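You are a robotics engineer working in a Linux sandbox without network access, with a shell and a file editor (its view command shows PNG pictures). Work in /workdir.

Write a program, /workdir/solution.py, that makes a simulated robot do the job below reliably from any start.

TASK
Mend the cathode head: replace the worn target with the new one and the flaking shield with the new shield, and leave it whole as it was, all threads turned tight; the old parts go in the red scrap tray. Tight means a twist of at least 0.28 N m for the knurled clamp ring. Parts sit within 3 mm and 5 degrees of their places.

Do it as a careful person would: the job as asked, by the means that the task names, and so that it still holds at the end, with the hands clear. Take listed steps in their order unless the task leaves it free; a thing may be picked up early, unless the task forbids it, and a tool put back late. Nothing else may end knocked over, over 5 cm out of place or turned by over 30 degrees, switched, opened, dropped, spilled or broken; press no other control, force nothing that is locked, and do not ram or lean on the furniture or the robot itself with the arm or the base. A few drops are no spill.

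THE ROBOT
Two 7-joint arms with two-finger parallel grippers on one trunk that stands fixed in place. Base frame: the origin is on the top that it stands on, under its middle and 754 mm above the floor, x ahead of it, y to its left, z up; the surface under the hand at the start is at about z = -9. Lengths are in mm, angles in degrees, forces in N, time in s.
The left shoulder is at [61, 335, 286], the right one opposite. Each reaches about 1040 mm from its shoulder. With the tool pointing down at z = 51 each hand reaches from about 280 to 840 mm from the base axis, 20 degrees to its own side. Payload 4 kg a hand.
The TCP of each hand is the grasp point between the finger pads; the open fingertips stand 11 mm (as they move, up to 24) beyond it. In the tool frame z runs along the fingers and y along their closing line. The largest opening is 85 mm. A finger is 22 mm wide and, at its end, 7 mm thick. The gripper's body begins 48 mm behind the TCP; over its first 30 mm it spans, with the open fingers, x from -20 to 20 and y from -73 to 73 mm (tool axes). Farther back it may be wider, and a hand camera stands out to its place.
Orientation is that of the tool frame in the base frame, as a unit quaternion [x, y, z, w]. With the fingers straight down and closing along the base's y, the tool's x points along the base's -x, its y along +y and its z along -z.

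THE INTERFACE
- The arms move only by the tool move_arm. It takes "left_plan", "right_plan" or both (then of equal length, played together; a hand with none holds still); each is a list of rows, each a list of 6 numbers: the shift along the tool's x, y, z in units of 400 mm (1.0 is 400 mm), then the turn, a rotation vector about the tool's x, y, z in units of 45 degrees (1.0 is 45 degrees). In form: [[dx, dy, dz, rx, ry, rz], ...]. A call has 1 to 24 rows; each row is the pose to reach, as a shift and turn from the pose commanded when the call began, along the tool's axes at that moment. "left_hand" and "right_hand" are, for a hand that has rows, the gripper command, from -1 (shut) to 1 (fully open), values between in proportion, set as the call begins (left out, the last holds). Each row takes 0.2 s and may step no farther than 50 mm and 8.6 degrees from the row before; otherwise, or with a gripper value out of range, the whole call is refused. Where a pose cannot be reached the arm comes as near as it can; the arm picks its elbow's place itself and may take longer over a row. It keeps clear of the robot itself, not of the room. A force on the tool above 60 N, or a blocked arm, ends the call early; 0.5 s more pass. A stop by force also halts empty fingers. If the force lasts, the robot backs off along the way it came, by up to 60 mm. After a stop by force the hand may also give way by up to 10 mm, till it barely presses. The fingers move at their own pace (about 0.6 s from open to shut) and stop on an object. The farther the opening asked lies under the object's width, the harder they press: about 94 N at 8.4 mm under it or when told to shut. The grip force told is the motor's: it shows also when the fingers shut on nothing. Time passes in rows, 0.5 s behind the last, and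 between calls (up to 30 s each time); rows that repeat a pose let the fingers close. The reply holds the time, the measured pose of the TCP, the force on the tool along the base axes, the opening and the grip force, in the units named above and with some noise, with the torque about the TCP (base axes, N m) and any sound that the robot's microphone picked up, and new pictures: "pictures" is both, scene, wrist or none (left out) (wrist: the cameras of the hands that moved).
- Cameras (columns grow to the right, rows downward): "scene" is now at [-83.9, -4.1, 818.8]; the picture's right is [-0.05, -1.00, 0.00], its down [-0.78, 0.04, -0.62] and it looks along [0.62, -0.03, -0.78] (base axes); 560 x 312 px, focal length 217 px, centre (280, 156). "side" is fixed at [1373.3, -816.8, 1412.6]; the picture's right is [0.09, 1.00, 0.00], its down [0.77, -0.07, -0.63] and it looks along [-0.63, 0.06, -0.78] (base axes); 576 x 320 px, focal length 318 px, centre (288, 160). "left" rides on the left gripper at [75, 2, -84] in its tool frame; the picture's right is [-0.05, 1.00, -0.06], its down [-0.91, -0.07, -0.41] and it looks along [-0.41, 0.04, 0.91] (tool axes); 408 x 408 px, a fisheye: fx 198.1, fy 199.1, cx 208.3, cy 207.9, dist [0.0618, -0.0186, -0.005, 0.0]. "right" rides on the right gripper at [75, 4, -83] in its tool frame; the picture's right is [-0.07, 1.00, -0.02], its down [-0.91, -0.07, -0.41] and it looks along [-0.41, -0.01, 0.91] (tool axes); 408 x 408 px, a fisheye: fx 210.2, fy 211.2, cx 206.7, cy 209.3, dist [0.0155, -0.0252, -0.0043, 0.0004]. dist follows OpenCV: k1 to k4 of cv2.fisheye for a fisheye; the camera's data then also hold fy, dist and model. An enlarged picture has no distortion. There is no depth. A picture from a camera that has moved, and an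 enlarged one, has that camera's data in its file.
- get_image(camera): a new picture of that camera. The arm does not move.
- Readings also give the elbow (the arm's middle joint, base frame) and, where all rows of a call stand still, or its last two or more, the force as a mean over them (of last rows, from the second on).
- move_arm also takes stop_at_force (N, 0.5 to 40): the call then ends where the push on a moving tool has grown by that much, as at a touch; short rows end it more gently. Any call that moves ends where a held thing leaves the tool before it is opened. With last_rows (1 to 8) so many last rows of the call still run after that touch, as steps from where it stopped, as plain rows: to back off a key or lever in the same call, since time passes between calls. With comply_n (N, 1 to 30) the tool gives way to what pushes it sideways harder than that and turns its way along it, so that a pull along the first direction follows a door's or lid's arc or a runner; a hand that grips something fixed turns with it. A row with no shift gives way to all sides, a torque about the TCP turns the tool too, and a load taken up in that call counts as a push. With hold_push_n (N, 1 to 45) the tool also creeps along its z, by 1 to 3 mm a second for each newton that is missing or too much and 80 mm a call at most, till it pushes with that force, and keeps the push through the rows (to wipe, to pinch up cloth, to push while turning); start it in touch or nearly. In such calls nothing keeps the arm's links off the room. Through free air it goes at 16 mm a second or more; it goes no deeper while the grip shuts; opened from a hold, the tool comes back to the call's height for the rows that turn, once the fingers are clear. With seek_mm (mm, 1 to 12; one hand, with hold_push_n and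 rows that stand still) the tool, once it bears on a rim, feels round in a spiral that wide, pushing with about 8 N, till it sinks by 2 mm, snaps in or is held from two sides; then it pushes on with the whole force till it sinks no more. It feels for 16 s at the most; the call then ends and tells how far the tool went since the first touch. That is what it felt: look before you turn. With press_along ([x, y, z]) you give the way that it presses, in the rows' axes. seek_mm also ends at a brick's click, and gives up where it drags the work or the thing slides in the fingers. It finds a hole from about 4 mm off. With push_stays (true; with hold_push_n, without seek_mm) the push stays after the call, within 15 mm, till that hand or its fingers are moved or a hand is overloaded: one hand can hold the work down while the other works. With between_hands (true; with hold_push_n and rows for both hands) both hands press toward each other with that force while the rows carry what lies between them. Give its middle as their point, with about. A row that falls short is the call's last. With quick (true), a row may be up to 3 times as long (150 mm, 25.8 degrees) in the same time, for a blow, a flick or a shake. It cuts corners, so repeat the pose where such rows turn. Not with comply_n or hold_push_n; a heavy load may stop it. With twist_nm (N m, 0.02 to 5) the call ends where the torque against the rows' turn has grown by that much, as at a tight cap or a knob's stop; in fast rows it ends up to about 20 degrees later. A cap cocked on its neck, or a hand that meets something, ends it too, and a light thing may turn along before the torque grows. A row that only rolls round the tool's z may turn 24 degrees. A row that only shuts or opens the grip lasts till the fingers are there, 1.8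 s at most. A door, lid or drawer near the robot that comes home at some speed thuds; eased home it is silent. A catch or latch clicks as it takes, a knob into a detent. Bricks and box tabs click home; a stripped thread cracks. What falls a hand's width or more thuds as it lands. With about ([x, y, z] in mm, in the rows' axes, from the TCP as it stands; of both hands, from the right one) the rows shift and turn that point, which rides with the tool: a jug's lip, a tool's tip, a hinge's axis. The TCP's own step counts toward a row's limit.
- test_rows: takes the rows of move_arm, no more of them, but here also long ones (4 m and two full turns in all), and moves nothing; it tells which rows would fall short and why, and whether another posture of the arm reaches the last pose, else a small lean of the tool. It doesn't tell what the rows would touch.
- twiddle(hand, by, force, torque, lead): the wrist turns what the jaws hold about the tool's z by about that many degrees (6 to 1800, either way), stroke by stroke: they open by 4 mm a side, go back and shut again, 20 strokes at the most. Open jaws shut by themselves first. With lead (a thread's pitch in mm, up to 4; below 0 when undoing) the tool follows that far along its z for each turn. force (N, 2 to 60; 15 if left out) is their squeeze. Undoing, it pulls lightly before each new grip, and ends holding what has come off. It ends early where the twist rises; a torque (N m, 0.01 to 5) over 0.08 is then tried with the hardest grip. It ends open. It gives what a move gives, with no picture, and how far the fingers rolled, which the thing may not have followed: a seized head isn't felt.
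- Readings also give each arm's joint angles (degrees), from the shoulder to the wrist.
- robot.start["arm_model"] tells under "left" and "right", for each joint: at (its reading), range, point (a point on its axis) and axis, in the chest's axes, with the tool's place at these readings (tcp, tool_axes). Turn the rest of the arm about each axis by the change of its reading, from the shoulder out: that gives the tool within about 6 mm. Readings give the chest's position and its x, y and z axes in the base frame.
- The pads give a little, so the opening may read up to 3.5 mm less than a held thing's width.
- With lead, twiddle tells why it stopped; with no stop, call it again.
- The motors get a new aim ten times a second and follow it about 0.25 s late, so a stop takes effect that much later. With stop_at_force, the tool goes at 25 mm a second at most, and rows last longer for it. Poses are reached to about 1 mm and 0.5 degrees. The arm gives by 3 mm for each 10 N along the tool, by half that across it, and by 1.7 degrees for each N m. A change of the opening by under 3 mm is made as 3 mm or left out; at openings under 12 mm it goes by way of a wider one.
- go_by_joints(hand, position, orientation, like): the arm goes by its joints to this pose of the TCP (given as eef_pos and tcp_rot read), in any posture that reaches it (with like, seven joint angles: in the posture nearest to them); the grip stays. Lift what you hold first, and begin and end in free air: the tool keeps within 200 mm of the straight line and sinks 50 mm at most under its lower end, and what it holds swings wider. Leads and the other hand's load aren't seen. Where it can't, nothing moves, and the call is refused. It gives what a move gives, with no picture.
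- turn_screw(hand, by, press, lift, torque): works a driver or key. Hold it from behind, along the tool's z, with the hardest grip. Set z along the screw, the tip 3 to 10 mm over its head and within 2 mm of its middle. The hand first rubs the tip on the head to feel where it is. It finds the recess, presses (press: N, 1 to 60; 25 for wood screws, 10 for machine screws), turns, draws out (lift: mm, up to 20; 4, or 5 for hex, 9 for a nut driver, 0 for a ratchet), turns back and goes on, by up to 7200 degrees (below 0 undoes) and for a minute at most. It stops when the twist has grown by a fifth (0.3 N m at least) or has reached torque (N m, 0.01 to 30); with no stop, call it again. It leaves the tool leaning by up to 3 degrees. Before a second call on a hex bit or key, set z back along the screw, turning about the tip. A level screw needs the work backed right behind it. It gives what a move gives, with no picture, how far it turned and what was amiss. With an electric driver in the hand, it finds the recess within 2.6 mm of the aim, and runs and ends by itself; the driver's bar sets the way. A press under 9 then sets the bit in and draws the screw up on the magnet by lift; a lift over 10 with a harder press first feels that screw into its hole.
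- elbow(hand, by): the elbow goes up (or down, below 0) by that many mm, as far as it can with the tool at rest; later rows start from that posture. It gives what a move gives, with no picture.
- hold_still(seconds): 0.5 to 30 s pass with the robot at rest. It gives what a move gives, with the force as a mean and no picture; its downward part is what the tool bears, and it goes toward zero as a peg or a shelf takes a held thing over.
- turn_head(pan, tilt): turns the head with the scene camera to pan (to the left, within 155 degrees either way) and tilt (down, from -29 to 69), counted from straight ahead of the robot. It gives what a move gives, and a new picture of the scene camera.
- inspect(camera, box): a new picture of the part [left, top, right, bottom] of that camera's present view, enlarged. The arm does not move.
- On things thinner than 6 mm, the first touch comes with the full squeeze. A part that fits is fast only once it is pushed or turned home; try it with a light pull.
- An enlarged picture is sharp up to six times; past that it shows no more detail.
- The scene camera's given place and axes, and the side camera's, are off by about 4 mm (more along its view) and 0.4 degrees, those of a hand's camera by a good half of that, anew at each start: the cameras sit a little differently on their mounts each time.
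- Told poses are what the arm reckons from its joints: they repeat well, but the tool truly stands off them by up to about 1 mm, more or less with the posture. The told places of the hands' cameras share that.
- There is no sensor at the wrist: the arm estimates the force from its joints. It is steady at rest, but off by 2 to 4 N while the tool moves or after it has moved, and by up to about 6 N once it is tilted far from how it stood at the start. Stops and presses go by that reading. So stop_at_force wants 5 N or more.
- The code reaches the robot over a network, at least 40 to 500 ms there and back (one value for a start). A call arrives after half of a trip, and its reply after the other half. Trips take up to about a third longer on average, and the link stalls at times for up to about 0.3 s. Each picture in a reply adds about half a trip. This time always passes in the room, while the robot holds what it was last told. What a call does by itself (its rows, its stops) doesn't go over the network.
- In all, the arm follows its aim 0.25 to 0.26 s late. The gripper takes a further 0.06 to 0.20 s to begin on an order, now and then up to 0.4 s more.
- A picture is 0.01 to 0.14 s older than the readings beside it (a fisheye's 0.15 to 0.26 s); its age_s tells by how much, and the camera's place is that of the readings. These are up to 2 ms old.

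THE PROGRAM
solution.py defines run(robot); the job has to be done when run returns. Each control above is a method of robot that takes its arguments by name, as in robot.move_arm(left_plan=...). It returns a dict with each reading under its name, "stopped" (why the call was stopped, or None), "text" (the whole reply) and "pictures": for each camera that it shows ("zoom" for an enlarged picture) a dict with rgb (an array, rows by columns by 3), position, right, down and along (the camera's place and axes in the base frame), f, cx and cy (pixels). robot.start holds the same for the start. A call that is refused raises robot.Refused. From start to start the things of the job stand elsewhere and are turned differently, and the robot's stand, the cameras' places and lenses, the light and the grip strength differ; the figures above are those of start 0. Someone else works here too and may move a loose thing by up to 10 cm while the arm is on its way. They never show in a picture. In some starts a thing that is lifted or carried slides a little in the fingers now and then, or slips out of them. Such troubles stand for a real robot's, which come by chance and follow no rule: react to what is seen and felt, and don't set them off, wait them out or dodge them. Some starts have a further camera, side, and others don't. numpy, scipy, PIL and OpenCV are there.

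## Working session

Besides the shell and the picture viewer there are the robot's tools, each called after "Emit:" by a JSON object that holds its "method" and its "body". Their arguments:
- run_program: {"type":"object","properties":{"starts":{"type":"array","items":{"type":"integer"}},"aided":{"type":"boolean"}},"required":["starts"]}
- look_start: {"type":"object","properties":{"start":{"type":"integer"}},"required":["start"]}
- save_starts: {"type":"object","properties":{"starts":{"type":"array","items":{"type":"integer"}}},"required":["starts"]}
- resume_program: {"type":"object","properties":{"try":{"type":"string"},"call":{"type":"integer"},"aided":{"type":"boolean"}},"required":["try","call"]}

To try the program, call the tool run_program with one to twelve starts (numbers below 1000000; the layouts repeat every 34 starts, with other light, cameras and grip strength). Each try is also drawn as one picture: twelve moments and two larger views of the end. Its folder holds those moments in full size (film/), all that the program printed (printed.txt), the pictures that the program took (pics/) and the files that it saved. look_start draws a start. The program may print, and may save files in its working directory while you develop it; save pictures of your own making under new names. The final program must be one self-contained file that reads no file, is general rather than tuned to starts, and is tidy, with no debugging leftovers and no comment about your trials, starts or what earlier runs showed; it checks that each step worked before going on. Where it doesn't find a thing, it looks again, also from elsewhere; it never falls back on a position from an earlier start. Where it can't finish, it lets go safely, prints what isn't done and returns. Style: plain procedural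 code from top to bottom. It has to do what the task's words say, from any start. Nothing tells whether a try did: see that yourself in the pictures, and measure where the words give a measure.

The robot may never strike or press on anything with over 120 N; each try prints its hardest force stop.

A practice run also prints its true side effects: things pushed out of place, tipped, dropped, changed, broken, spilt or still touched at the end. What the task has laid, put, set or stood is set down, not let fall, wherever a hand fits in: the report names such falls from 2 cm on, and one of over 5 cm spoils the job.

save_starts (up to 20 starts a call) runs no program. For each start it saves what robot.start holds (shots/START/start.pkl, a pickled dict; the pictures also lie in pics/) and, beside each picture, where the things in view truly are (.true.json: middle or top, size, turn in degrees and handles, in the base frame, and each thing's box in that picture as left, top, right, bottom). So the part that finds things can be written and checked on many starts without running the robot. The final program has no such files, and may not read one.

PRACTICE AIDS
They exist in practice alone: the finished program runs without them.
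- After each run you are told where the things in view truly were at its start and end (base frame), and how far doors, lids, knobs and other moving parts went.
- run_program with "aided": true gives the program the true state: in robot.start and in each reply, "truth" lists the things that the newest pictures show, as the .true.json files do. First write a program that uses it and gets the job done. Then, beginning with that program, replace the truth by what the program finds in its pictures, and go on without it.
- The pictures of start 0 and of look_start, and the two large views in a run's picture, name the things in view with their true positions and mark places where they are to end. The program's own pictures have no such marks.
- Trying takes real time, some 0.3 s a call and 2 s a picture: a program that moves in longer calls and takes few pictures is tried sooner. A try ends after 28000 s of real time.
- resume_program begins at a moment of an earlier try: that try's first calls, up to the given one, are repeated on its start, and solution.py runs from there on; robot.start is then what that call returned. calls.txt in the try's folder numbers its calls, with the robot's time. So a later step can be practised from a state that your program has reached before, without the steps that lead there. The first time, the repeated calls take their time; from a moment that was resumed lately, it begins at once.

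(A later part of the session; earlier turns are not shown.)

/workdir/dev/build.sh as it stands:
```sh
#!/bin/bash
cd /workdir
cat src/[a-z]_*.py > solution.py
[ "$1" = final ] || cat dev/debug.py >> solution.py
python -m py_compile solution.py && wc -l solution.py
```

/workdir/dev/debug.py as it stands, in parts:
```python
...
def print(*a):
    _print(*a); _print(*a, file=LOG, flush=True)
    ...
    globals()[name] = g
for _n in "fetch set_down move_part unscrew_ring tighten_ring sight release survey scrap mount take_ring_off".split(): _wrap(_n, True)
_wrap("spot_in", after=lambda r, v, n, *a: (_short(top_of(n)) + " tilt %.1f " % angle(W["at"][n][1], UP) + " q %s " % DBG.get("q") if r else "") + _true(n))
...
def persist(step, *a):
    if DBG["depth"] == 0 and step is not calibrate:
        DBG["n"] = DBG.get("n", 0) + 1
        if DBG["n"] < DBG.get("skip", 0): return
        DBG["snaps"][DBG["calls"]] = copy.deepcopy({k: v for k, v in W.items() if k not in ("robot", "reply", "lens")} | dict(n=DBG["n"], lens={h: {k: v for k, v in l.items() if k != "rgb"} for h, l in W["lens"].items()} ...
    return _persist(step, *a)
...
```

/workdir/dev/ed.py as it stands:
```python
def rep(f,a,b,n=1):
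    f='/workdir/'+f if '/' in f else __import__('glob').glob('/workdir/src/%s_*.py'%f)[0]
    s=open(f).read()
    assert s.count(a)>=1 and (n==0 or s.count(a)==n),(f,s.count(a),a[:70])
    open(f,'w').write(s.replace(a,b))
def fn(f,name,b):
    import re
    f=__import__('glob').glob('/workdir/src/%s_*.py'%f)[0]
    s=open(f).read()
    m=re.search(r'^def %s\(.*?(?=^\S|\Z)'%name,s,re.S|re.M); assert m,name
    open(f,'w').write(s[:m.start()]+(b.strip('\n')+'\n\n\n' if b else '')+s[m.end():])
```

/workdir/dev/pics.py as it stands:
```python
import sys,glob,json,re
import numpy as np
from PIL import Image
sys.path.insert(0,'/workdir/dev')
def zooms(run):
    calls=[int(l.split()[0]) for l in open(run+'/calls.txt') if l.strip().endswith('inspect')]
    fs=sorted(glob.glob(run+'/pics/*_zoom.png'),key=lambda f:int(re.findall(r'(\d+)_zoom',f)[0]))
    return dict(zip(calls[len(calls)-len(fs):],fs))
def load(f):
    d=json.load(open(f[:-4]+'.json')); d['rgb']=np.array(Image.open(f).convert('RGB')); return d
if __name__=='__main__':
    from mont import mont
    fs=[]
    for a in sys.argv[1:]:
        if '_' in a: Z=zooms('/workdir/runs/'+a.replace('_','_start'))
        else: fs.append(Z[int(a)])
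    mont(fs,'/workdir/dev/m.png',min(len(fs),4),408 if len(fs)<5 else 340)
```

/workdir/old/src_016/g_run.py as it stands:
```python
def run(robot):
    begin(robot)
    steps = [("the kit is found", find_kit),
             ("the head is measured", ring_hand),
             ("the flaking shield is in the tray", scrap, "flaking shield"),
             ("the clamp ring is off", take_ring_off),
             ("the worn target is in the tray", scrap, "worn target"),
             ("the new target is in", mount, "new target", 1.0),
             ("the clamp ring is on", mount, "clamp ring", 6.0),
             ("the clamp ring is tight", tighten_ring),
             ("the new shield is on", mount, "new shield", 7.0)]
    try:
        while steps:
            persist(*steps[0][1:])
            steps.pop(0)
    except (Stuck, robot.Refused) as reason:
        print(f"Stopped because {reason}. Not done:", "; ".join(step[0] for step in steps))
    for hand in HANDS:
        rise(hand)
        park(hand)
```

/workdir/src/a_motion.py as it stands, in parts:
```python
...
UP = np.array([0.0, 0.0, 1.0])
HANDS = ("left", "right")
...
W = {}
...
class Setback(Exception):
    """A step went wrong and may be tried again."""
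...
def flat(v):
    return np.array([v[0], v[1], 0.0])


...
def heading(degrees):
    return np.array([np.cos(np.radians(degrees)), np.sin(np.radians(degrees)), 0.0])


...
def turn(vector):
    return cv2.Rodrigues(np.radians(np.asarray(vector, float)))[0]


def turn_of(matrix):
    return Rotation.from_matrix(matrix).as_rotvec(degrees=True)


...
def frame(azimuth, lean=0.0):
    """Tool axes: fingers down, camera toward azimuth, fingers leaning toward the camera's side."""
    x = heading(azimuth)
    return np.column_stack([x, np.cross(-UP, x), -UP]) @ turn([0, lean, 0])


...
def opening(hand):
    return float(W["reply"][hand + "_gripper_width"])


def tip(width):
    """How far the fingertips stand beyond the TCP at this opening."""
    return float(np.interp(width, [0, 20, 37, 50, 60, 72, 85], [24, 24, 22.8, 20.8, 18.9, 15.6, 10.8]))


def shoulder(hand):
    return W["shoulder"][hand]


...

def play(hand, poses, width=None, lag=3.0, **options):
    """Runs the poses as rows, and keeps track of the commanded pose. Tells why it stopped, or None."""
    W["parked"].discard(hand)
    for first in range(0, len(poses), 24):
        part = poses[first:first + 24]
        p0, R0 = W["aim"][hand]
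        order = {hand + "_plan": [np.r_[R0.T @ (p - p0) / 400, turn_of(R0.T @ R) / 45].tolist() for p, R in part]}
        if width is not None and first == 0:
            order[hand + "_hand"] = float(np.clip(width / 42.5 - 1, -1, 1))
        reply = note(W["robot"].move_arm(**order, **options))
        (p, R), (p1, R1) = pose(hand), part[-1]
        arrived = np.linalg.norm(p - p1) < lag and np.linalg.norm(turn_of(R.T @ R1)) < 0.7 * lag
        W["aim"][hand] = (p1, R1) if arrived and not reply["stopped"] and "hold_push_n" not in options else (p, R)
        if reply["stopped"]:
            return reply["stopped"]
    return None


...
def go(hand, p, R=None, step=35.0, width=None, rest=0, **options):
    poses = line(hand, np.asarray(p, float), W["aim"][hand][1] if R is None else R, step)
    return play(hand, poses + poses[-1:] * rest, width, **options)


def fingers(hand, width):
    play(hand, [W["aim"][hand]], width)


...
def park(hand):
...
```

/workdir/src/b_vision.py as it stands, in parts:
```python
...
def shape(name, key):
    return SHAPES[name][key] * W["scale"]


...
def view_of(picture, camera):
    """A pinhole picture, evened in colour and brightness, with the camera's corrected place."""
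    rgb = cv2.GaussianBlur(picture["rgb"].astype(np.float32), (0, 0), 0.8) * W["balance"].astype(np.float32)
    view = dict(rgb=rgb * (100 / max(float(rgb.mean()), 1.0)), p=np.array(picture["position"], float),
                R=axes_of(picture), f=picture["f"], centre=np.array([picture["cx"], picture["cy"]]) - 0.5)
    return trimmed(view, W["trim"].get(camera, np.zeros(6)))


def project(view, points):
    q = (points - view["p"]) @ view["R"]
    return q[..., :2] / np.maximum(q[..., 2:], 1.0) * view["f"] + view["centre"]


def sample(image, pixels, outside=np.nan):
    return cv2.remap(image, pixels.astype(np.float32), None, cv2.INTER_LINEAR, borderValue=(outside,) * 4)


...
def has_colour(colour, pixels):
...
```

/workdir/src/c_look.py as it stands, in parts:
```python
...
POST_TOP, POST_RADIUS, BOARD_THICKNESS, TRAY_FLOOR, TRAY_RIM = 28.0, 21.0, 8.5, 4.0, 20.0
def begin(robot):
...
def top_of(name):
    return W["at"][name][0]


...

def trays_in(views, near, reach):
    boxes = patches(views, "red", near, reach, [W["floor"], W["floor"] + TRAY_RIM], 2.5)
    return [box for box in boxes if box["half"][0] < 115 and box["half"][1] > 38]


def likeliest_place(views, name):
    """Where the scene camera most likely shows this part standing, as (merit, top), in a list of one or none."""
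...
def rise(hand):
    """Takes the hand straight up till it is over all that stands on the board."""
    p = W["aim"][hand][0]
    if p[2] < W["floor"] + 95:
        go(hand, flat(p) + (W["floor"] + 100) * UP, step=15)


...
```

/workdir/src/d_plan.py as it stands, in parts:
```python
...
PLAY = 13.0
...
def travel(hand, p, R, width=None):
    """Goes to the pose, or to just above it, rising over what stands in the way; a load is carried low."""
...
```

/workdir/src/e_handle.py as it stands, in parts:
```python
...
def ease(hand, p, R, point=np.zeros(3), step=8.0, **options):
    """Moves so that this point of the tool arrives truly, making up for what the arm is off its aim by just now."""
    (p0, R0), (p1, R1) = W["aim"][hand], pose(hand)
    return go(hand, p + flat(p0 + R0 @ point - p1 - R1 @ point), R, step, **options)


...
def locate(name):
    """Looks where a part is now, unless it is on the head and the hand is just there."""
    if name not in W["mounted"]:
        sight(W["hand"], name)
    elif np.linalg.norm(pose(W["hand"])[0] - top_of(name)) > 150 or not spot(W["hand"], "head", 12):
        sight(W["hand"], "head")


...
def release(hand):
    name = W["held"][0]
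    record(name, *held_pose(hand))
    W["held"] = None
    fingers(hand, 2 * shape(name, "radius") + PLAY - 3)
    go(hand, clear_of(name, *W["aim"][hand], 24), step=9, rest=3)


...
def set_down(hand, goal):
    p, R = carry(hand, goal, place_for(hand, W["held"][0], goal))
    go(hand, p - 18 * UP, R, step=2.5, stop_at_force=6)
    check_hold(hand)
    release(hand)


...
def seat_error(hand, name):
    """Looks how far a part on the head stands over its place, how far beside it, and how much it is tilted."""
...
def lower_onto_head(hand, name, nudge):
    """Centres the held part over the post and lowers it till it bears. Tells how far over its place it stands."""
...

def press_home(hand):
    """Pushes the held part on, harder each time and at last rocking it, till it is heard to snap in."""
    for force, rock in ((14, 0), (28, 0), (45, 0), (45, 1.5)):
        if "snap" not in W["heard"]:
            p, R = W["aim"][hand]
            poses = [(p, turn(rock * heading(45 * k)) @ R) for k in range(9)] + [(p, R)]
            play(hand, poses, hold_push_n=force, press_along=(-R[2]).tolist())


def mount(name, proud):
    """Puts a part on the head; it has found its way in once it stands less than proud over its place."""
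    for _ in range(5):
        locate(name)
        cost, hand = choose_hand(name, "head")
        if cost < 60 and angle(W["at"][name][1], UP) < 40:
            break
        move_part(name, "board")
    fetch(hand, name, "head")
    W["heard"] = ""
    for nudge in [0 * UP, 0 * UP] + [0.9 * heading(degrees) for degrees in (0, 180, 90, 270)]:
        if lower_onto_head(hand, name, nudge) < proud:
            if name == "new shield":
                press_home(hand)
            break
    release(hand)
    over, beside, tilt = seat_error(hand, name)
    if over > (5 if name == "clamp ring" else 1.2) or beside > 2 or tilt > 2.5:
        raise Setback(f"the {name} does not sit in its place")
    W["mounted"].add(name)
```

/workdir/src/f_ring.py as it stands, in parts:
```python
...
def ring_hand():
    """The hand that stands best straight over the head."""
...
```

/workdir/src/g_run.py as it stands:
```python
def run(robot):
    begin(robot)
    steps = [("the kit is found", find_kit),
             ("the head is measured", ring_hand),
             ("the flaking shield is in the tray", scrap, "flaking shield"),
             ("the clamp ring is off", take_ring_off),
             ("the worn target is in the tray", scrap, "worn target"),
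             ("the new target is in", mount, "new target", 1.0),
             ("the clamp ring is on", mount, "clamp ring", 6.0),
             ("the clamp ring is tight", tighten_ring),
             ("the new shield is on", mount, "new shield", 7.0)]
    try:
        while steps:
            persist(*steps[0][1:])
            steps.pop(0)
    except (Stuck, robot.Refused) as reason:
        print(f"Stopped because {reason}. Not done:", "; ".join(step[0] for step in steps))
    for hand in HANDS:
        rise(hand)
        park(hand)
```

View /workdir/dev/m.png

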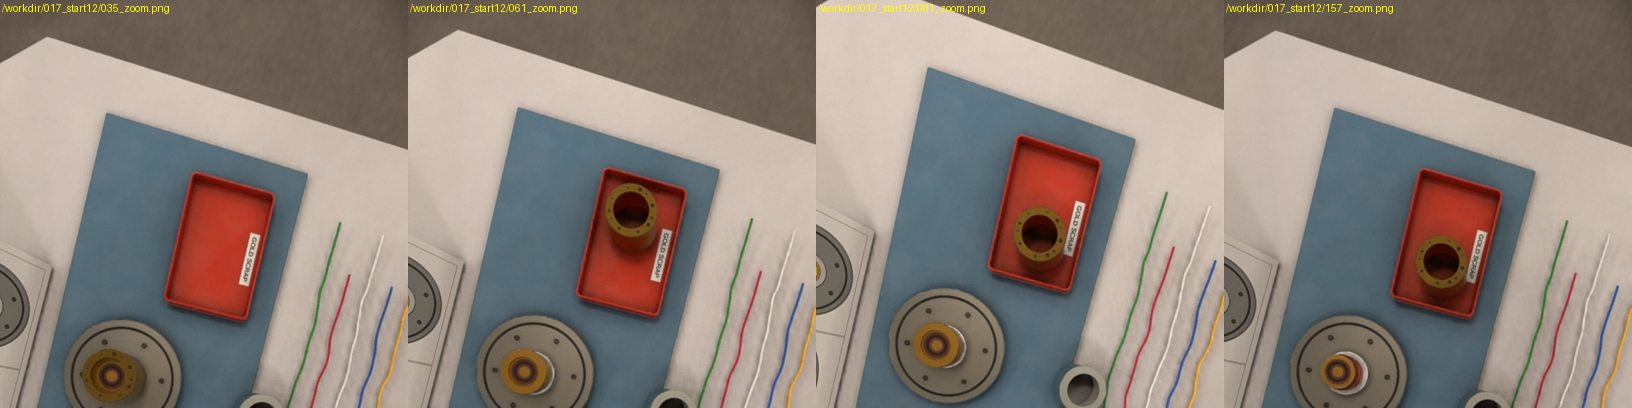

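```bash
cd /workdir; for d in runs/01[4-7]_*; do echo $d $(grep -o "scale [0-9.]* floor" $d/log.txt | head -1) $(grep "sight_tray" $d/log.txt | sed 's/.*\],\[\(.*\)\],.*/(\1)/'); done; python - <<'E'
import json,glob
for s in range(0,40):
    t=json.load(open(glob.glob(f'shots/{s}/pics/*scene.true.json')[0]))
    t=t if isinstance(t,list) else t.get('things',t)
    d={x['name']:x for x in t}
    print(s,[ (n,d[n].get('size')) for n in d if 'tray' in n or 'head' in n], [n for n in d if not any(k in n for k in ('tray','head','shield','target','ring'))] if s<3 else '')
E
```

```text
runs/014_start0
runs/014_start4
runs/014_start5
runs/015_start0
runs/016_start0 scale 0.9837 floor (72.5 60. ) (71.25 60. ) (71.25 60. ) (71.25 60. )
runs/016_start1 scale 1.0747 floor (77.95 58.85) (77.22 57.13) (77.16 57.06) (61.88 57.64)
runs/016_start11 scale 0.9728 floor (81.19 58.83) (81.19 58.83) (81.75 58.83) (81.26 59.11)
runs/016_start7 scale 0.9795 floor (93.37 65.26) (93.35 65.28) (93.19 65.13) (93.25 65.23)
runs/017_start0 scale 0.9877 floor (72.5 60. ) (71.25 60. ) (71.25 60. ) (71.25 60. ) (71.25 60. )
runs/017_start12 scale 1.0789 floor (80.68 57.88) (55.43 50.03) (80.92 57.63) (80.3 57.38) (80.68 57.39)
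runs/017_start13 scale 0.9919 floor (90.95 60.74) (84.92 58.34) (84.81 58.76) (86.96 58.43)
runs/017_start24 scale 1.0758 floor (91.28 62.94) (91. 62.8) (91. 62.8) (91. 62.94)
0 [('cathode head', [142.0, 142.0, 41.0]), ('scrap tray', [152.0, 115.0]), ('sputter head kit board', [656.0, 279.0, 8.0])] ['blue lab t-shirt', 'sputter leaflet']
1 [('cathode head', [155.0, 155.0, 45.0]), ('scrap tray', [161.0, 119.0]), ('sputter head kit board', [646.0, 289.0, 7.0])] ['sputter leaflet', 'blue lab t-shirt']
2 [('cathode head', [138.0, 138.0, 40.0]), ('scrap tray', [152.0, 116.0]), ('sputter head kit board', [672.0, 297.0, 7.0])] ['sputter leaflet', 'blue lab t-shirt']
3 [('cathode head', [151.0, 151.0, 44.0]), ('scrap tray', [176.0, 116.0]), ('sputter head kit board', [683.0, 281.0, 8.0])] 
4 [('cathode head', [136.0, 136.0, 40.0]), ('scrap tray', [152.0, 113.0]), ('red scrap tray', [157.0, 119.0, 20.0]), ('sputter head kit board', [657.0, 297.0, 8.0])] 
5 [('cathode head', [147.0, 147.0, 43.0]), ('scrap tray', [154.0, 110.0]), ('sputter head kit board', [690.0, 277.0, 8.0])] 
6 [('cathode head', [139.0, 139.0, 41.0]), ('scrap tray', [175.0, 120.0]), ('sputter head kit board', [671.0, 284.0, 8.0])] 
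7 [('cathode head', [141.0, 141.0, 41.0]), ('scrap tray', [177.0, 121.0]), ('sputter head kit board', [680.0, 291.0, 8.0]), ('red scrap tray', [184.0, 128.0, 20.0])] 
8 [('cathode head', [154.0, 154.0, 45.0]), ('scrap tray', [174.0, 116.0]), ('sputter head kit board', [665.0, 278.0, 8.0])] 
9 [('cathode head', [136.0, 136.0, 40.0]), ('scrap tray', [166.0, 116.0]), ('sputter head kit board', [694.0, 284.0, 8.0])] 
10 [('cathode head', [139.0, 139.0, 41.0]), ('scrap tray', [158.0, 117.0]), ('sputter head kit board', [669.0, 295.0, 7.0])] 
11 [('cathode head', [140.0, 140.0, 41.0]), ('scrap tray', [158.0, 112.0])] 
12 [('cathode head', [155.0, 155.0, 45.0]), ('scrap tray', [164.0, 107.0]), ('sputter head kit board', [647.0, 281.0, 8.0])] 
13 [('cathode head', [143.0, 143.0, 42.0]), ('scrap tray', [173.0, 114.0]), ('red scrap tray', [179.0, 120.0, 20.0]), ('sputter head kit board', [664.0, 280.0, 8.0])] 
14 [('cathode head', [154.0, 154.0, 45.0]), ('scrap tray', [171.0, 120.0]), ('sputter head kit board', [655.0, 289.0, 7.0])] 
15 [('cathode head', [146.0, 146.0, 43.0]), ('scrap tray', [158.0, 121.0]), ('red scrap tray', [164.0, 128.0, 20.0]), ('sputter head kit board', [669.0, 296.0, 8.0])] 
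16 [('cathode head', [143.0, 143.0, 42.0]), ('scrap tray', [155.0, 111.0]), ('sputter head kit board', [691.0, 286.0, 8.0])] 
17 [('cathode head', [140.0, 140.0, 41.0]), ('scrap tray', [168.0, 105.0]), ('sputter head kit board', [683.0, 288.0, 8.0])] 
18 [('cathode head', [152.0, 152.0, 44.0]), ('scrap tray', [166.0, 110.0]), ('sputter head kit board', [688.0, 291.0, 8.0])] 
19 [('cathode head', [142.0, 142.0, 41.0]), ('scrap tray', [156.0, 116.0]), ('sputter head kit board', [692.0, 286.0, 8.0])] 
20 [('cathode head', [134.0, 134.0, 39.0]), ('scrap tray', [159.0, 114.0]), ('sputter head kit board', [652.0, 285.0, 7.0])] 
21 [('cathode head', [135.0, 135.0, 39.0]), ('scrap tray', [168.0, 115.0]), ('sputter head kit board', [672.0, 279.0, 7.0])] 
22 [('cathode head', [155.0, 155.0, 45.0]), ('scrap tray', [152.0, 117.0])] 
23 [('cathode head', [153.0, 153.0, 45.0]), ('scrap tray', [161.0, 117.0]), ('sputter head kit board', [658.0, 296.0, 8.0])] 
24 [('cathode head', [155.0, 155.0, 45.0]), ('scrap tray', [173.0, 119.0]), ('sputter head kit board', [662.0, 289.0, 8.0])] 
25 [('cathode head', [134.0, 134.0, 39.0]), ('scrap tray', [164.0, 108.0]), ('sputter head kit board', [694.0, 287.0, 7.0])] 
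26 [('cathode head', [138.0, 138.0, 40.0]), ('scrap tray', [170.0, 114.0]), ('red scrap tray', [177.0, 120.0, 19.0]), ('sputter head kit board', [695.0, 292.0, 8.0])] 
27 [('cathode head', [133.0, 133.0, 39.0]), ('scrap tray', [153.0, 119.0]), ('sputter head kit board', [660.0, 300.0, 8.0])] 
28 [('cathode head', [145.0, 145.0, 42.0]), ('scrap tray', [156.0, 121.0])] 
29 [('cathode head', [154.0, 154.0, 45.0]), ('scrap tray', [155.0, 116.0]), ('sputter head kit board', [653.0, 296.0, 8.0])] 
30 [('cathode head', [134.0, 134.0, 39.0]), ('scrap tray', [168.0, 108.0])] 
31 [('cathode head', [147.0, 147.0, 43.0]), ('scrap tray', [157.0, 115.0]), ('sputter head kit board', [675.0, 297.0, 8.0])] 
32 [('cathode head', [155.0, 155.0, 45.0]), ('scrap tray', [160.0, 109.0]), ('sputter head kit board', [697.0, 294.0, 7.0])] 
33 [('cathode head', [137.0, 137.0, 40.0]), ('scrap tray', [171.0, 118.0]), ('red scrap tray', [177.0, 125.0, 22.0]), ('sputter head kit board', [678.0, 296.0, 8.0])] 
34 [('cathode head', [142.0, 142.0, 41.0]), ('scrap tray', [152.0, 115.0]), ('sputter head kit board', [656.0, 279.0, 8.0])] 
35 [('cathode head', [155.0, 155.0, 45.0]), ('scrap tray', [161.0, 119.0]), ('sputter head kit board', [646.0, 289.0, 7.0])] 
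36 [('cathode head', [138.0, 138.0, 40.0]), ('scrap tray', [152.0, 116.0]), ('sputter head kit board', [672.0, 297.0, 7.0])] 
37 [('cathode head', [151.0, 151.0, 44.0]), ('scrap tray', [176.0, 116.0]), ('sputter head kit board', [683.0, 281.0, 8.0])] 
38 [('cathode head', [136.0, 136.0, 40.0]), ('scrap tray', [152.0, 113.0]), ('sputter head kit board', [657.0, 297.0, 8.0]), ('red scrap tray', [157.0, 119.0, 20.0])] 
39 [('cathode head', [147.0, 147.0, 43.0]), ('scrap tray', [154.0, 110.0]), ('sputter head kit board', [690.0, 277.0, 8.0])] grep: runs/014_start0/log.txt: No such file or directory
grep: runs/014_start0/log.txt: No such file or directory
grep: runs/014_start4/log.txt: No such file or directory
grep: runs/014_start4/log.txt: No such file or directory
grep: runs/014_start5/log.txt: No such file or directory
grep: runs/014_start5/log.txt: No such file or directory
grep: runs/015_start0/log.txt: No such file or directory
grep: runs/015_start0/log.txt: No such file or directory
```

```bash
cd /workdir && cat dev/ld.py; cat > dev/t4.py <<'E'
import sys,glob,re,pickle,json
sys.path.insert(0,'dev')
import numpy as np, cv2
from pics import zooms, load
src=''.join(open(f).read() for f in sorted(glob.glob('src/[a-z]_*.py')))
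exec(src)
np.set_printoptions(suppress=True,precision=1)
for run in sorted(sum([glob.glob('runs/%s_*'%a) for a in sys.argv[1:]],[])):
    Z=zooms(run); S=pickle.load(open(run+'/snaps.pkl','rb')); W.update(S[sorted(S)[2]])
    out=[]
    for l in open(run+'/log.txt'):
        if 'sight_tray' in l:
            c=int(l.split()[0]); h=l.split()[3]
            v=view_of(load(Z[c]),h)
            t=trays_in([v],W['tray']['middle'],260)
            out.append('%d:'%c+' '.join('%s%s%.0f'%(b['middle'][:2].round(),(2*b['half']).round(),b['bearing']) for b in t))
    print(run[5:],*out)
E
python dev/t4.py 016 017
```

```text
import pickle,glob,time,sys
sys.path.insert(0,'/workdir/dev')
for f in sorted(glob.glob('/workdir/src/[a-z]_*.py')):
    if 'v0' not in f: exec(compile(open(f).read(),f,'exec'))
np.set_printoptions(suppress=True,linewidth=200,precision=2)
def P(d):
    c=dict(d['pic']); c['rgb']=cv2.imdecode(c['rgb'],1); return c
def ttop(T,n):
    t=T[n]; return np.array([t['centre'][0],t['centre'][1],t['centre'][2]+t['size'][2]/2])
016_start0 58:[ 888. -110.][145. 120.]180 85:[ 887. -110.][142. 120.]0 146:[ 887. -112.][142. 115.]180 163:[ 887. -110.][142. 120.]180
016_start1 28:[ 900. -214.][156. 118.]166 49:[ 886. -209.][126. 116.]166 110:[ 899. -212.][154. 114.]166 130:[ 886. -209.][126. 116.]166
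016_start11 28:[931.  50.][162. 118.]27 53:[931.  50.][162. 118.]27 120:[932.  50.][163. 118.]27 140:[932.  49.][163. 118.]26
016_start7 28:[ 251. -596.][187. 131.]97 49:[ 251. -596.][187. 130.]97 104:[ 252. -596.][187. 130.]97 124:[ 251. -596.][187. 130.]97
017_start0 28:[ 889. -110.][145. 120.]180 50:[ 889. -110.][145. 120.]180 126:[ 887. -110.][142. 120.]180 143:[ 889. -110.][145. 120.]180 160:[ 889. -110.][145. 120.]180
017_start12 28:[ 875. -217.][161. 116.]169 48:[ 846. -214.][110. 103.]79 64:[ 875. -217.][161. 115.]169 129:[ 875. -218.][161. 115.]169 149:[ 875. -217.][161. 115.]169
017_start13 28:[ 368. -508.][182. 121.]93 48:[ 369. -508.][170. 116.]94 117:[ 366. -509.][173. 123.]95 137:[ 369. -507.][169. 117.]95
017_start24 28:[ 894. -125.][183. 126.]77 49:[ 894. -125.][182. 126.]77 112:[ 894. -125.][182. 126.]77 132:[ 894. -125.][182. 126.]77
```

```bash
cd /workdir && cp -r src old/src_ctx5 && for k in 1 2 3; do sed -i "s/np.ones((.*,) \* 2, np.uint8))/np.ones(($k,) * 2, np.uint8))/" src/b_vision.py; echo K $k; python dev/t4.py 016 017; done; grep -n "MORPH_OPEN" src/b_vision.py; python dev/pics.py 017_0 28 50 016_1 49 017_13 48
```

```text
K 1
016_start0 58:[ 893. -110.][155. 120.]180 85:[ 893. -110.][155. 120.]0 146:[ 893. -110.][155. 120.]180 163:[ 893. -110.][155. 120.]180
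016_start1 28:[ 906. -213.][167. 127.]166 49:[ 906. -213.][166. 127.]166 110:[ 906. -213.][167. 128.]166 130:[ 907. -213.][167. 127.]166
016_start11 28:[931.  50.][162. 118.]27 53:[931.  50.][162. 118.]27 120:[932.  49.][164. 118.]26 140:[932.  50.][163. 118.]26
016_start7 28:[ 251. -596.][187. 131.]97 49:[ 251. -596.][187. 130.]97 104:[ 252. -596.][187. 131.]97 124:[ 251. -596.][187. 130.]97
017_start0 28:[ 894. -110.][155. 120.]180 50:[ 894. -110.][155. 120.]180 126:[ 894. -110.][155. 120.]180 143:[ 894. -110.][155. 120.]180 160:[ 894. -110.][155. 120.]180
017_start12 28:[ 880. -218.][172. 116.]169 48:[ 880. -218.][171. 116.]169 64:[ 880. -218.][172. 116.]169 129:[ 880. -219.][172. 115.]169 149:[ 880. -218.][172. 116.]169
017_start13 28:[ 366. -508.][183. 124.]95 48:[ 365. -507.][183. 124.]95 117:[ 366. -507.][183. 124.]95 137:[ 366. -507.][183. 124.]95
017_start24 28:[ 894. -125.][183. 126.]77 49:[ 894. -125.][182. 126.]77 112:[ 894. -125.][182. 126.]77 132:[ 894. -125.][182. 126.]77
K 2
016_start0 58:[ 891. -107.][145. 120.]180 85:[ 891. -107.][145. 120.]180 146:[ 892. -107.][148. 120.]180 163:[ 891. -107.][145. 120.]180
016_start1 28:[ 902. -213.][156. 121.]166 49:[ 902. -213.][155. 121.]166 110:[ 902. -212.][155. 120.]166 130:[ 903. -211.][155. 119.]166
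016_start11 28:[934.  52.][162. 118.]27 53:[934.  52.][162. 118.]27 120:[934.  52.][164. 118.]26 140:[935.  52.][163. 118.]26
016_start7 28:[ 254. -594.][187. 131.]97 49:[ 254. -593.][187. 130.]97 104:[ 254. -593.][187. 131.]97 124:[ 254. -593.][187. 130.]97
017_start0 28:[ 896. -107.][155. 120.]-0 50:[ 892. -107.][148. 120.]180 126:[ 894. -107.][150. 120.]180 143:[ 894. -107.][150. 120.]180 160:[ 894. -107.][150. 120.]180
017_start12 28:[ 878. -215.][163. 116.]169 48:[ 877. -215.][161. 116.]169 64:[ 878. -215.][161. 116.]169 129:[ 878. -215.][163. 115.]169 149:[ 877. -215.][161. 116.]169
017_start13 28:[ 368. -505.][183. 124.]95 48:[ 368. -505.][182. 124.]95 117:[ 368. -505.][182. 124.]95 137:[ 368. -504.][182. 124.]95
017_start24 28:[ 896. -122.][183. 126.]77 49:[ 896. -122.][182. 126.]77 112:[ 896. -122.][182. 126.]77 132:[ 896. -122.][182. 126.]77
K 3
016_start0 58:[ 888. -110.][145. 120.]180 85:[ 888. -110.][145. 120.]0 146:[ 887. -110.][142. 120.]180 163:[ 888. -110.][145. 120.]180
016_start1 28:[ 900. -215.][156. 120.]166 49:[ 900. -213.][155. 116.]166 110:[ 900. -212.][155. 114.]166 130:[ 900. -213.][155. 116.]166
016_start11 28:[931.  50.][162. 118.]27 53:[931.  50.][162. 118.]27 120:[932.  49.][163. 118.]26 140:[932.  49.][163. 118.]26
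016_start7 28:[ 251. -596.][187. 131.]97 49:[ 251. -596.][187. 130.]97 104:[ 252. -596.][187. 131.]97 124:[ 251. -596.][187. 130.]97
017_start0 28:[ 889. -110.][145. 120.]180 50:[ 889. -110.][145. 120.]180 126:[ 889. -110.][145. 120.]180 143:[ 889. -110.][145. 120.]180 160:[ 889. -110.][145. 120.]180
017_start12 28:[ 875. -217.][161. 116.]169 48:[ 849. -214.][115. 114.]76 64:[ 875. -217.][161. 115.]169 129:[ 875. -218.][161. 115.]169 149:[ 875. -217.][161. 115.]169
017_start13 28:[ 366. -508.][182. 124.]95 48:[ 366. -508.][170. 123.]95 117:[ 366. -508.][179. 123.]95 137:[ 366. -507.][180. 124.]95
017_start24 28:[ 894. -125.][183. 126.]77 49:[ 894. -125.][182. 126.]77 112:[ 894. -125.][182. 126.]77 132:[ 894. -125.][182. 126.]77
216:        seen = cv2.morphologyEx(seen.astype(np.uint8), cv2.MORPH_OPEN, np.ones((3,) * 2, np.uint8))
```

View /workdir/dev/m.png

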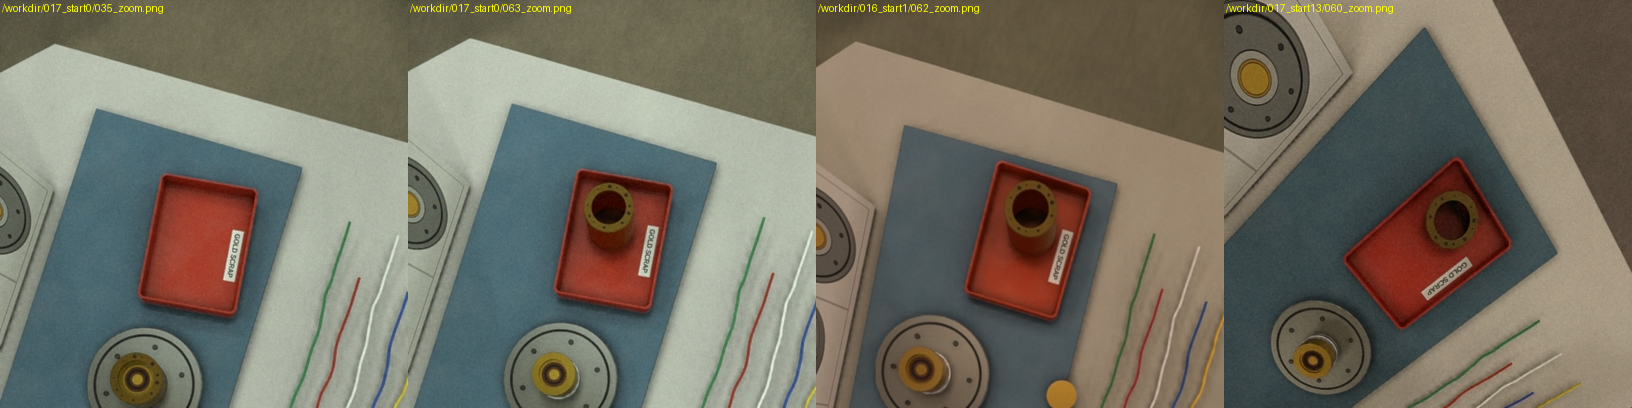

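```bash
cd /workdir && cp old/src_ctx5/b_vision.py src/b_vision.py && python - <<'E'
import sys; sys.path.insert(0,'dev')
from ed import *
fn('b','patches','''
def patches(views, colour, centre, reach, heights, step, thin=False):
    """Rectangles (middle, long and short half side, bearing) round what has this colour at all these heights.
    With thin, narrow strips count too where they hang together with a broad area."""
    ticks = np.arange(-reach, reach, step)
    ground = np.stack(np.meshgrid(ticks, ticks, [0.0]), -1)[:, :, 0] + flat(centre)
    common = np.ones(ground.shape[:2], np.uint8)
    for z in heights:
        seen = np.any([has_colour(colour, sample(v["rgb"], project(v, ground + z * UP), 0)) for v in views], 0)
        pieces = cv2.connectedComponents(seen.astype(np.uint8))[1]
        seen = cv2.morphologyEx(seen.astype(np.uint8), cv2.MORPH_OPEN, np.ones((2 * int(5 / step) + 1,) * 2, np.uint8))
        if thin:
            seen = np.isin(pieces, pieces[seen > 0]).astype(np.uint8)
        for outline in cv2.findContours(seen, cv2.RETR_EXTERNAL, cv2.CHAIN_APPROX_SIMPLE)[0]:
            cv2.fillPoly(seen, [cv2.convexHull(outline) if colour == "red" else outline], 1)
        common &= seen
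    found = []
    for outline in cv2.findContours(common, cv2.RETR_EXTERNAL, cv2.CHAIN_APPROX_SIMPLE)[0]:
        middle, sides, degrees = cv2.minAreaRect(outline)
        if cv2.contourArea(outline) > 0.6 * sides[0] * sides[1] > 0:
            found.append(dict(middle=ground[0, 0] + flat(middle) * step, half=(np.sort(sides)[::-1] + 1) * step / 2,
                              bearing=degrees if sides[0] > sides[1] else degrees + 90))
    return sorted(found, key=lambda box: -box["half"].prod())
''')
fn('c','trays_in','''
def trays_in(views, near, reach):
    heights = [W["floor"], W["floor"] + TRAY_RIM]
    return [box for thin in (True, False) for box in patches(views, "red", near, reach, heights, 2.5, thin)
            if 58 < box["half"][0] < 115 and 40 < box["half"][1] < 85]
''')
E
python dev/t4.py 016 017 | cut -c1-200; ls dev
```

```text
016_start0 58:[ 893. -110.][155. 120.]180 [ 888. -110.][145. 120.]180 85:[ 893. -110.][155. 120.]0 [ 887. -110.][142. 120.]0 146:[ 893. -110.][155. 120.]180 [ 887. -112.][142. 115.]180 163:[ 893. -110
016_start1 28:[ 905. -214.][166. 127.]166 [ 900. -214.][156. 118.]166 49:[ 906. -214.][166. 126.]166 [ 886. -209.][126. 116.]166 110:[ 905. -213.][166. 127.]166 [ 899. -212.][154. 114.]166 130:[ 905. 
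016_start11 28:[931.  50.][162. 118.]27 [931.  50.][162. 118.]27 53:[931.  50.][162. 118.]27 [931.  50.][162. 118.]27 120:[932.  49.][164. 118.]26 [932.  50.][163. 118.]27 140:[932.  50.][163. 118.]26
016_start7 28:[ 251. -596.][187. 131.]97 [ 251. -596.][187. 131.]97 49:[ 251. -596.][187. 130.]97 [ 251. -596.][187. 130.]97 104:[ 252. -596.][187. 131.]97 [ 252. -596.][187. 130.]97 124:[ 251. -596.]
017_start0 28:[ 894. -110.][155. 120.]180 [ 889. -110.][145. 120.]180 50:[ 894. -110.][155. 120.]180 [ 889. -110.][145. 120.]180 126:[ 894. -110.][155. 120.]180 [ 887. -110.][142. 120.]180 143:[ 894. 
017_start12 28:[ 880. -218.][172. 116.]169 [ 875. -217.][161. 116.]169 48:[ 880. -218.][171. 116.]169 64:[ 880. -218.][172. 116.]169 [ 875. -217.][161. 115.]169 129:[ 880. -219.][172. 115.]169 [ 875. 
017_start13 28:[ 366. -508.][183. 124.]95 [ 368. -508.][182. 121.]93 48:[ 365. -507.][183. 124.]95 [ 369. -508.][170. 116.]94 117:[ 366. -507.][183. 124.]95 [ 366. -509.][173. 123.]95 137:[ 366. -507.
017_start24 28:[ 894. -125.][183. 126.]77 [ 894. -125.][183. 126.]77 49:[ 894. -125.][182. 126.]77 [ 894. -125.][182. 126.]77 112:[ 894. -125.][182. 126.]77 [ 894. -125.][182. 126.]77 132:[ 894. -125.
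X.pkl
Y.pkl
base.py
build.sh
collect1.py
debug.py
ed.py
exp1.py
geo.py
geo2.py
geo3.py
geo4.py
geo5.py
geo6.py
ld.py
lg.sh
m.png
m1.png
mont.py
pics.py
qs.py
resume.py
t1.py
t2.py
t3.py
t4.py
tab.py
tr.py
x7.npy
```

```bash
cd /workdir && python - <<'E'
import sys; sys.path.insert(0,'dev')
from ed import *
rep('a','''def play(hand, poses''','''def rows_through(start, poses):
    """The poses, with others put between those that lie too far apart for one row."""
    rows = []
    for (p0, R0), (p1, R1) in zip([start] + poses, poses):
        shift, change = np.linalg.norm(p1 - p0), turn_of(R0.T @ R1)
        only_rolls = np.hypot(change[0], change[1]) < 0.01 and shift < 0.1
        count = int(max(shift / 48, np.linalg.norm(change) / (23.5 if only_rolls else 8.3))) + 1
        rows += [(p0 + t * (p1 - p0), R0 @ turn(t * change)) for t in np.arange(1, count + 1) / count]
    return rows


def play(hand, poses''')
rep('a','''    W["parked"].discard(hand)
    for first''','''    W["parked"].discard(hand)
    poses = rows_through(W["aim"][hand], poses)
    for first''')
fn('e','press_home','')
rep('e','''        if lower_onto_head(hand, name, nudge) < proud:
            if name == "new shield":
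                press_home(hand)
            break
    release(hand)
    over, beside, tilt = seat_error(hand, name)
    if over > (5 if name == "clamp ring" else 1.2) or beside > 2 or tilt > 2.5:
''','''        if lower_onto_head(hand, name, nudge) < proud:
            break
    release(hand)
    over, beside, tilt = seat_error(hand, name)
    if over > proud + 0.2 or beside > 2 or tilt > 2.5:
''')
open('src/g_run.py','w').write('''def snap_shield():
    """Presses on the new shield with both fingertips, harder each time, till it is heard or seen to be home."""
    name, hand, width = "new shield", ring_hand(), 43 * W["scale"]
    locate(name)
    R = frame(bearing(top_of("head") - shoulder(hand)))
    travel(hand, top_of(name) + (tip(width) + 22) * UP, R, 70)
    seat_error(hand, name)
    touch, W["heard"] = top_of(name) + tip(width) * UP, ""
    go(hand, touch + 7 * UP, step=5, width=width, rest=2)
    ease(hand, touch - 5 * UP, R, step=2, stop_at_force=6)
    for force, rock in ((24, 0), (45, 0), (45, 1.5)):
        if "snap" not in W["heard"]:
            p = W["aim"][hand][0]
            play(hand, [(p, turn(rock * heading(45 * k)) @ R) for k in range(9)] + [(p, R)], hold_push_n=force)
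    go(hand, touch + 6 * UP, R, step=3)
    go(hand, touch + 22 * UP, step=6, width=70, rest=3)
    over, beside, tilt = seat_error(hand, name)
    if beside > 2 or tilt > 2.5 or over > 4:
        W["mounted"].discard(name)
        persist(mount, name, 4.0)
    if over > (1.2 if "snap" in W["heard"] else 0.7):
        raise Setback("the new shield has not snapped home")


def stand_back(hand):
    """Sets down what the hand still holds, lets go and takes the hand out of the way."""
    try:
        if W["held"] and hand == W["hand"]:
            set_down(hand, "board")
    except Setback as setback:
        print("While setting down:", setback)
    if W["reply"][hand + "_grip_force"] > 5:
        fingers(hand, opening(hand) + PLAY)
    rise(hand)
    park(hand)


def run(robot):
    begin(robot)
    steps = [("finding the kit", find_kit),
             ("measuring the head", ring_hand),
             ("scrapping the flaking shield", scrap, "flaking shield"),
             ("taking the clamp ring off", take_ring_off),
             ("scrapping the worn target", scrap, "worn target"),
             ("putting the new target in", mount, "new target", 1.0),
             ("putting the clamp ring on", mount, "clamp ring", 5.0),
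             ("tightening the clamp ring", tighten_ring),
             ("putting the new shield on", mount, "new shield", 4.0),
             ("pressing the new shield home", snap_shield),
             ("a last look at the flaking shield", scrap, "flaking shield"),
             ("a last look at the worn target", scrap, "worn target")]
    try:
        while steps:
            persist(*steps[0][1:])
            steps.pop(0)
        print("The head is mended, and the old parts lie in the scrap tray.")
    except (Stuck, robot.Refused) as reason:
        print(f"Stopped because {reason}. Not done:", "; ".join(step[0] for step in steps))
    for hand in HANDS:
        stand_back(hand)
''')
rep('dev/debug.py','scrap mount take_ring_off"','scrap mount take_ring_off snap_shield"')
E
dev/build.sh
```

```text
1270 solution.py
```

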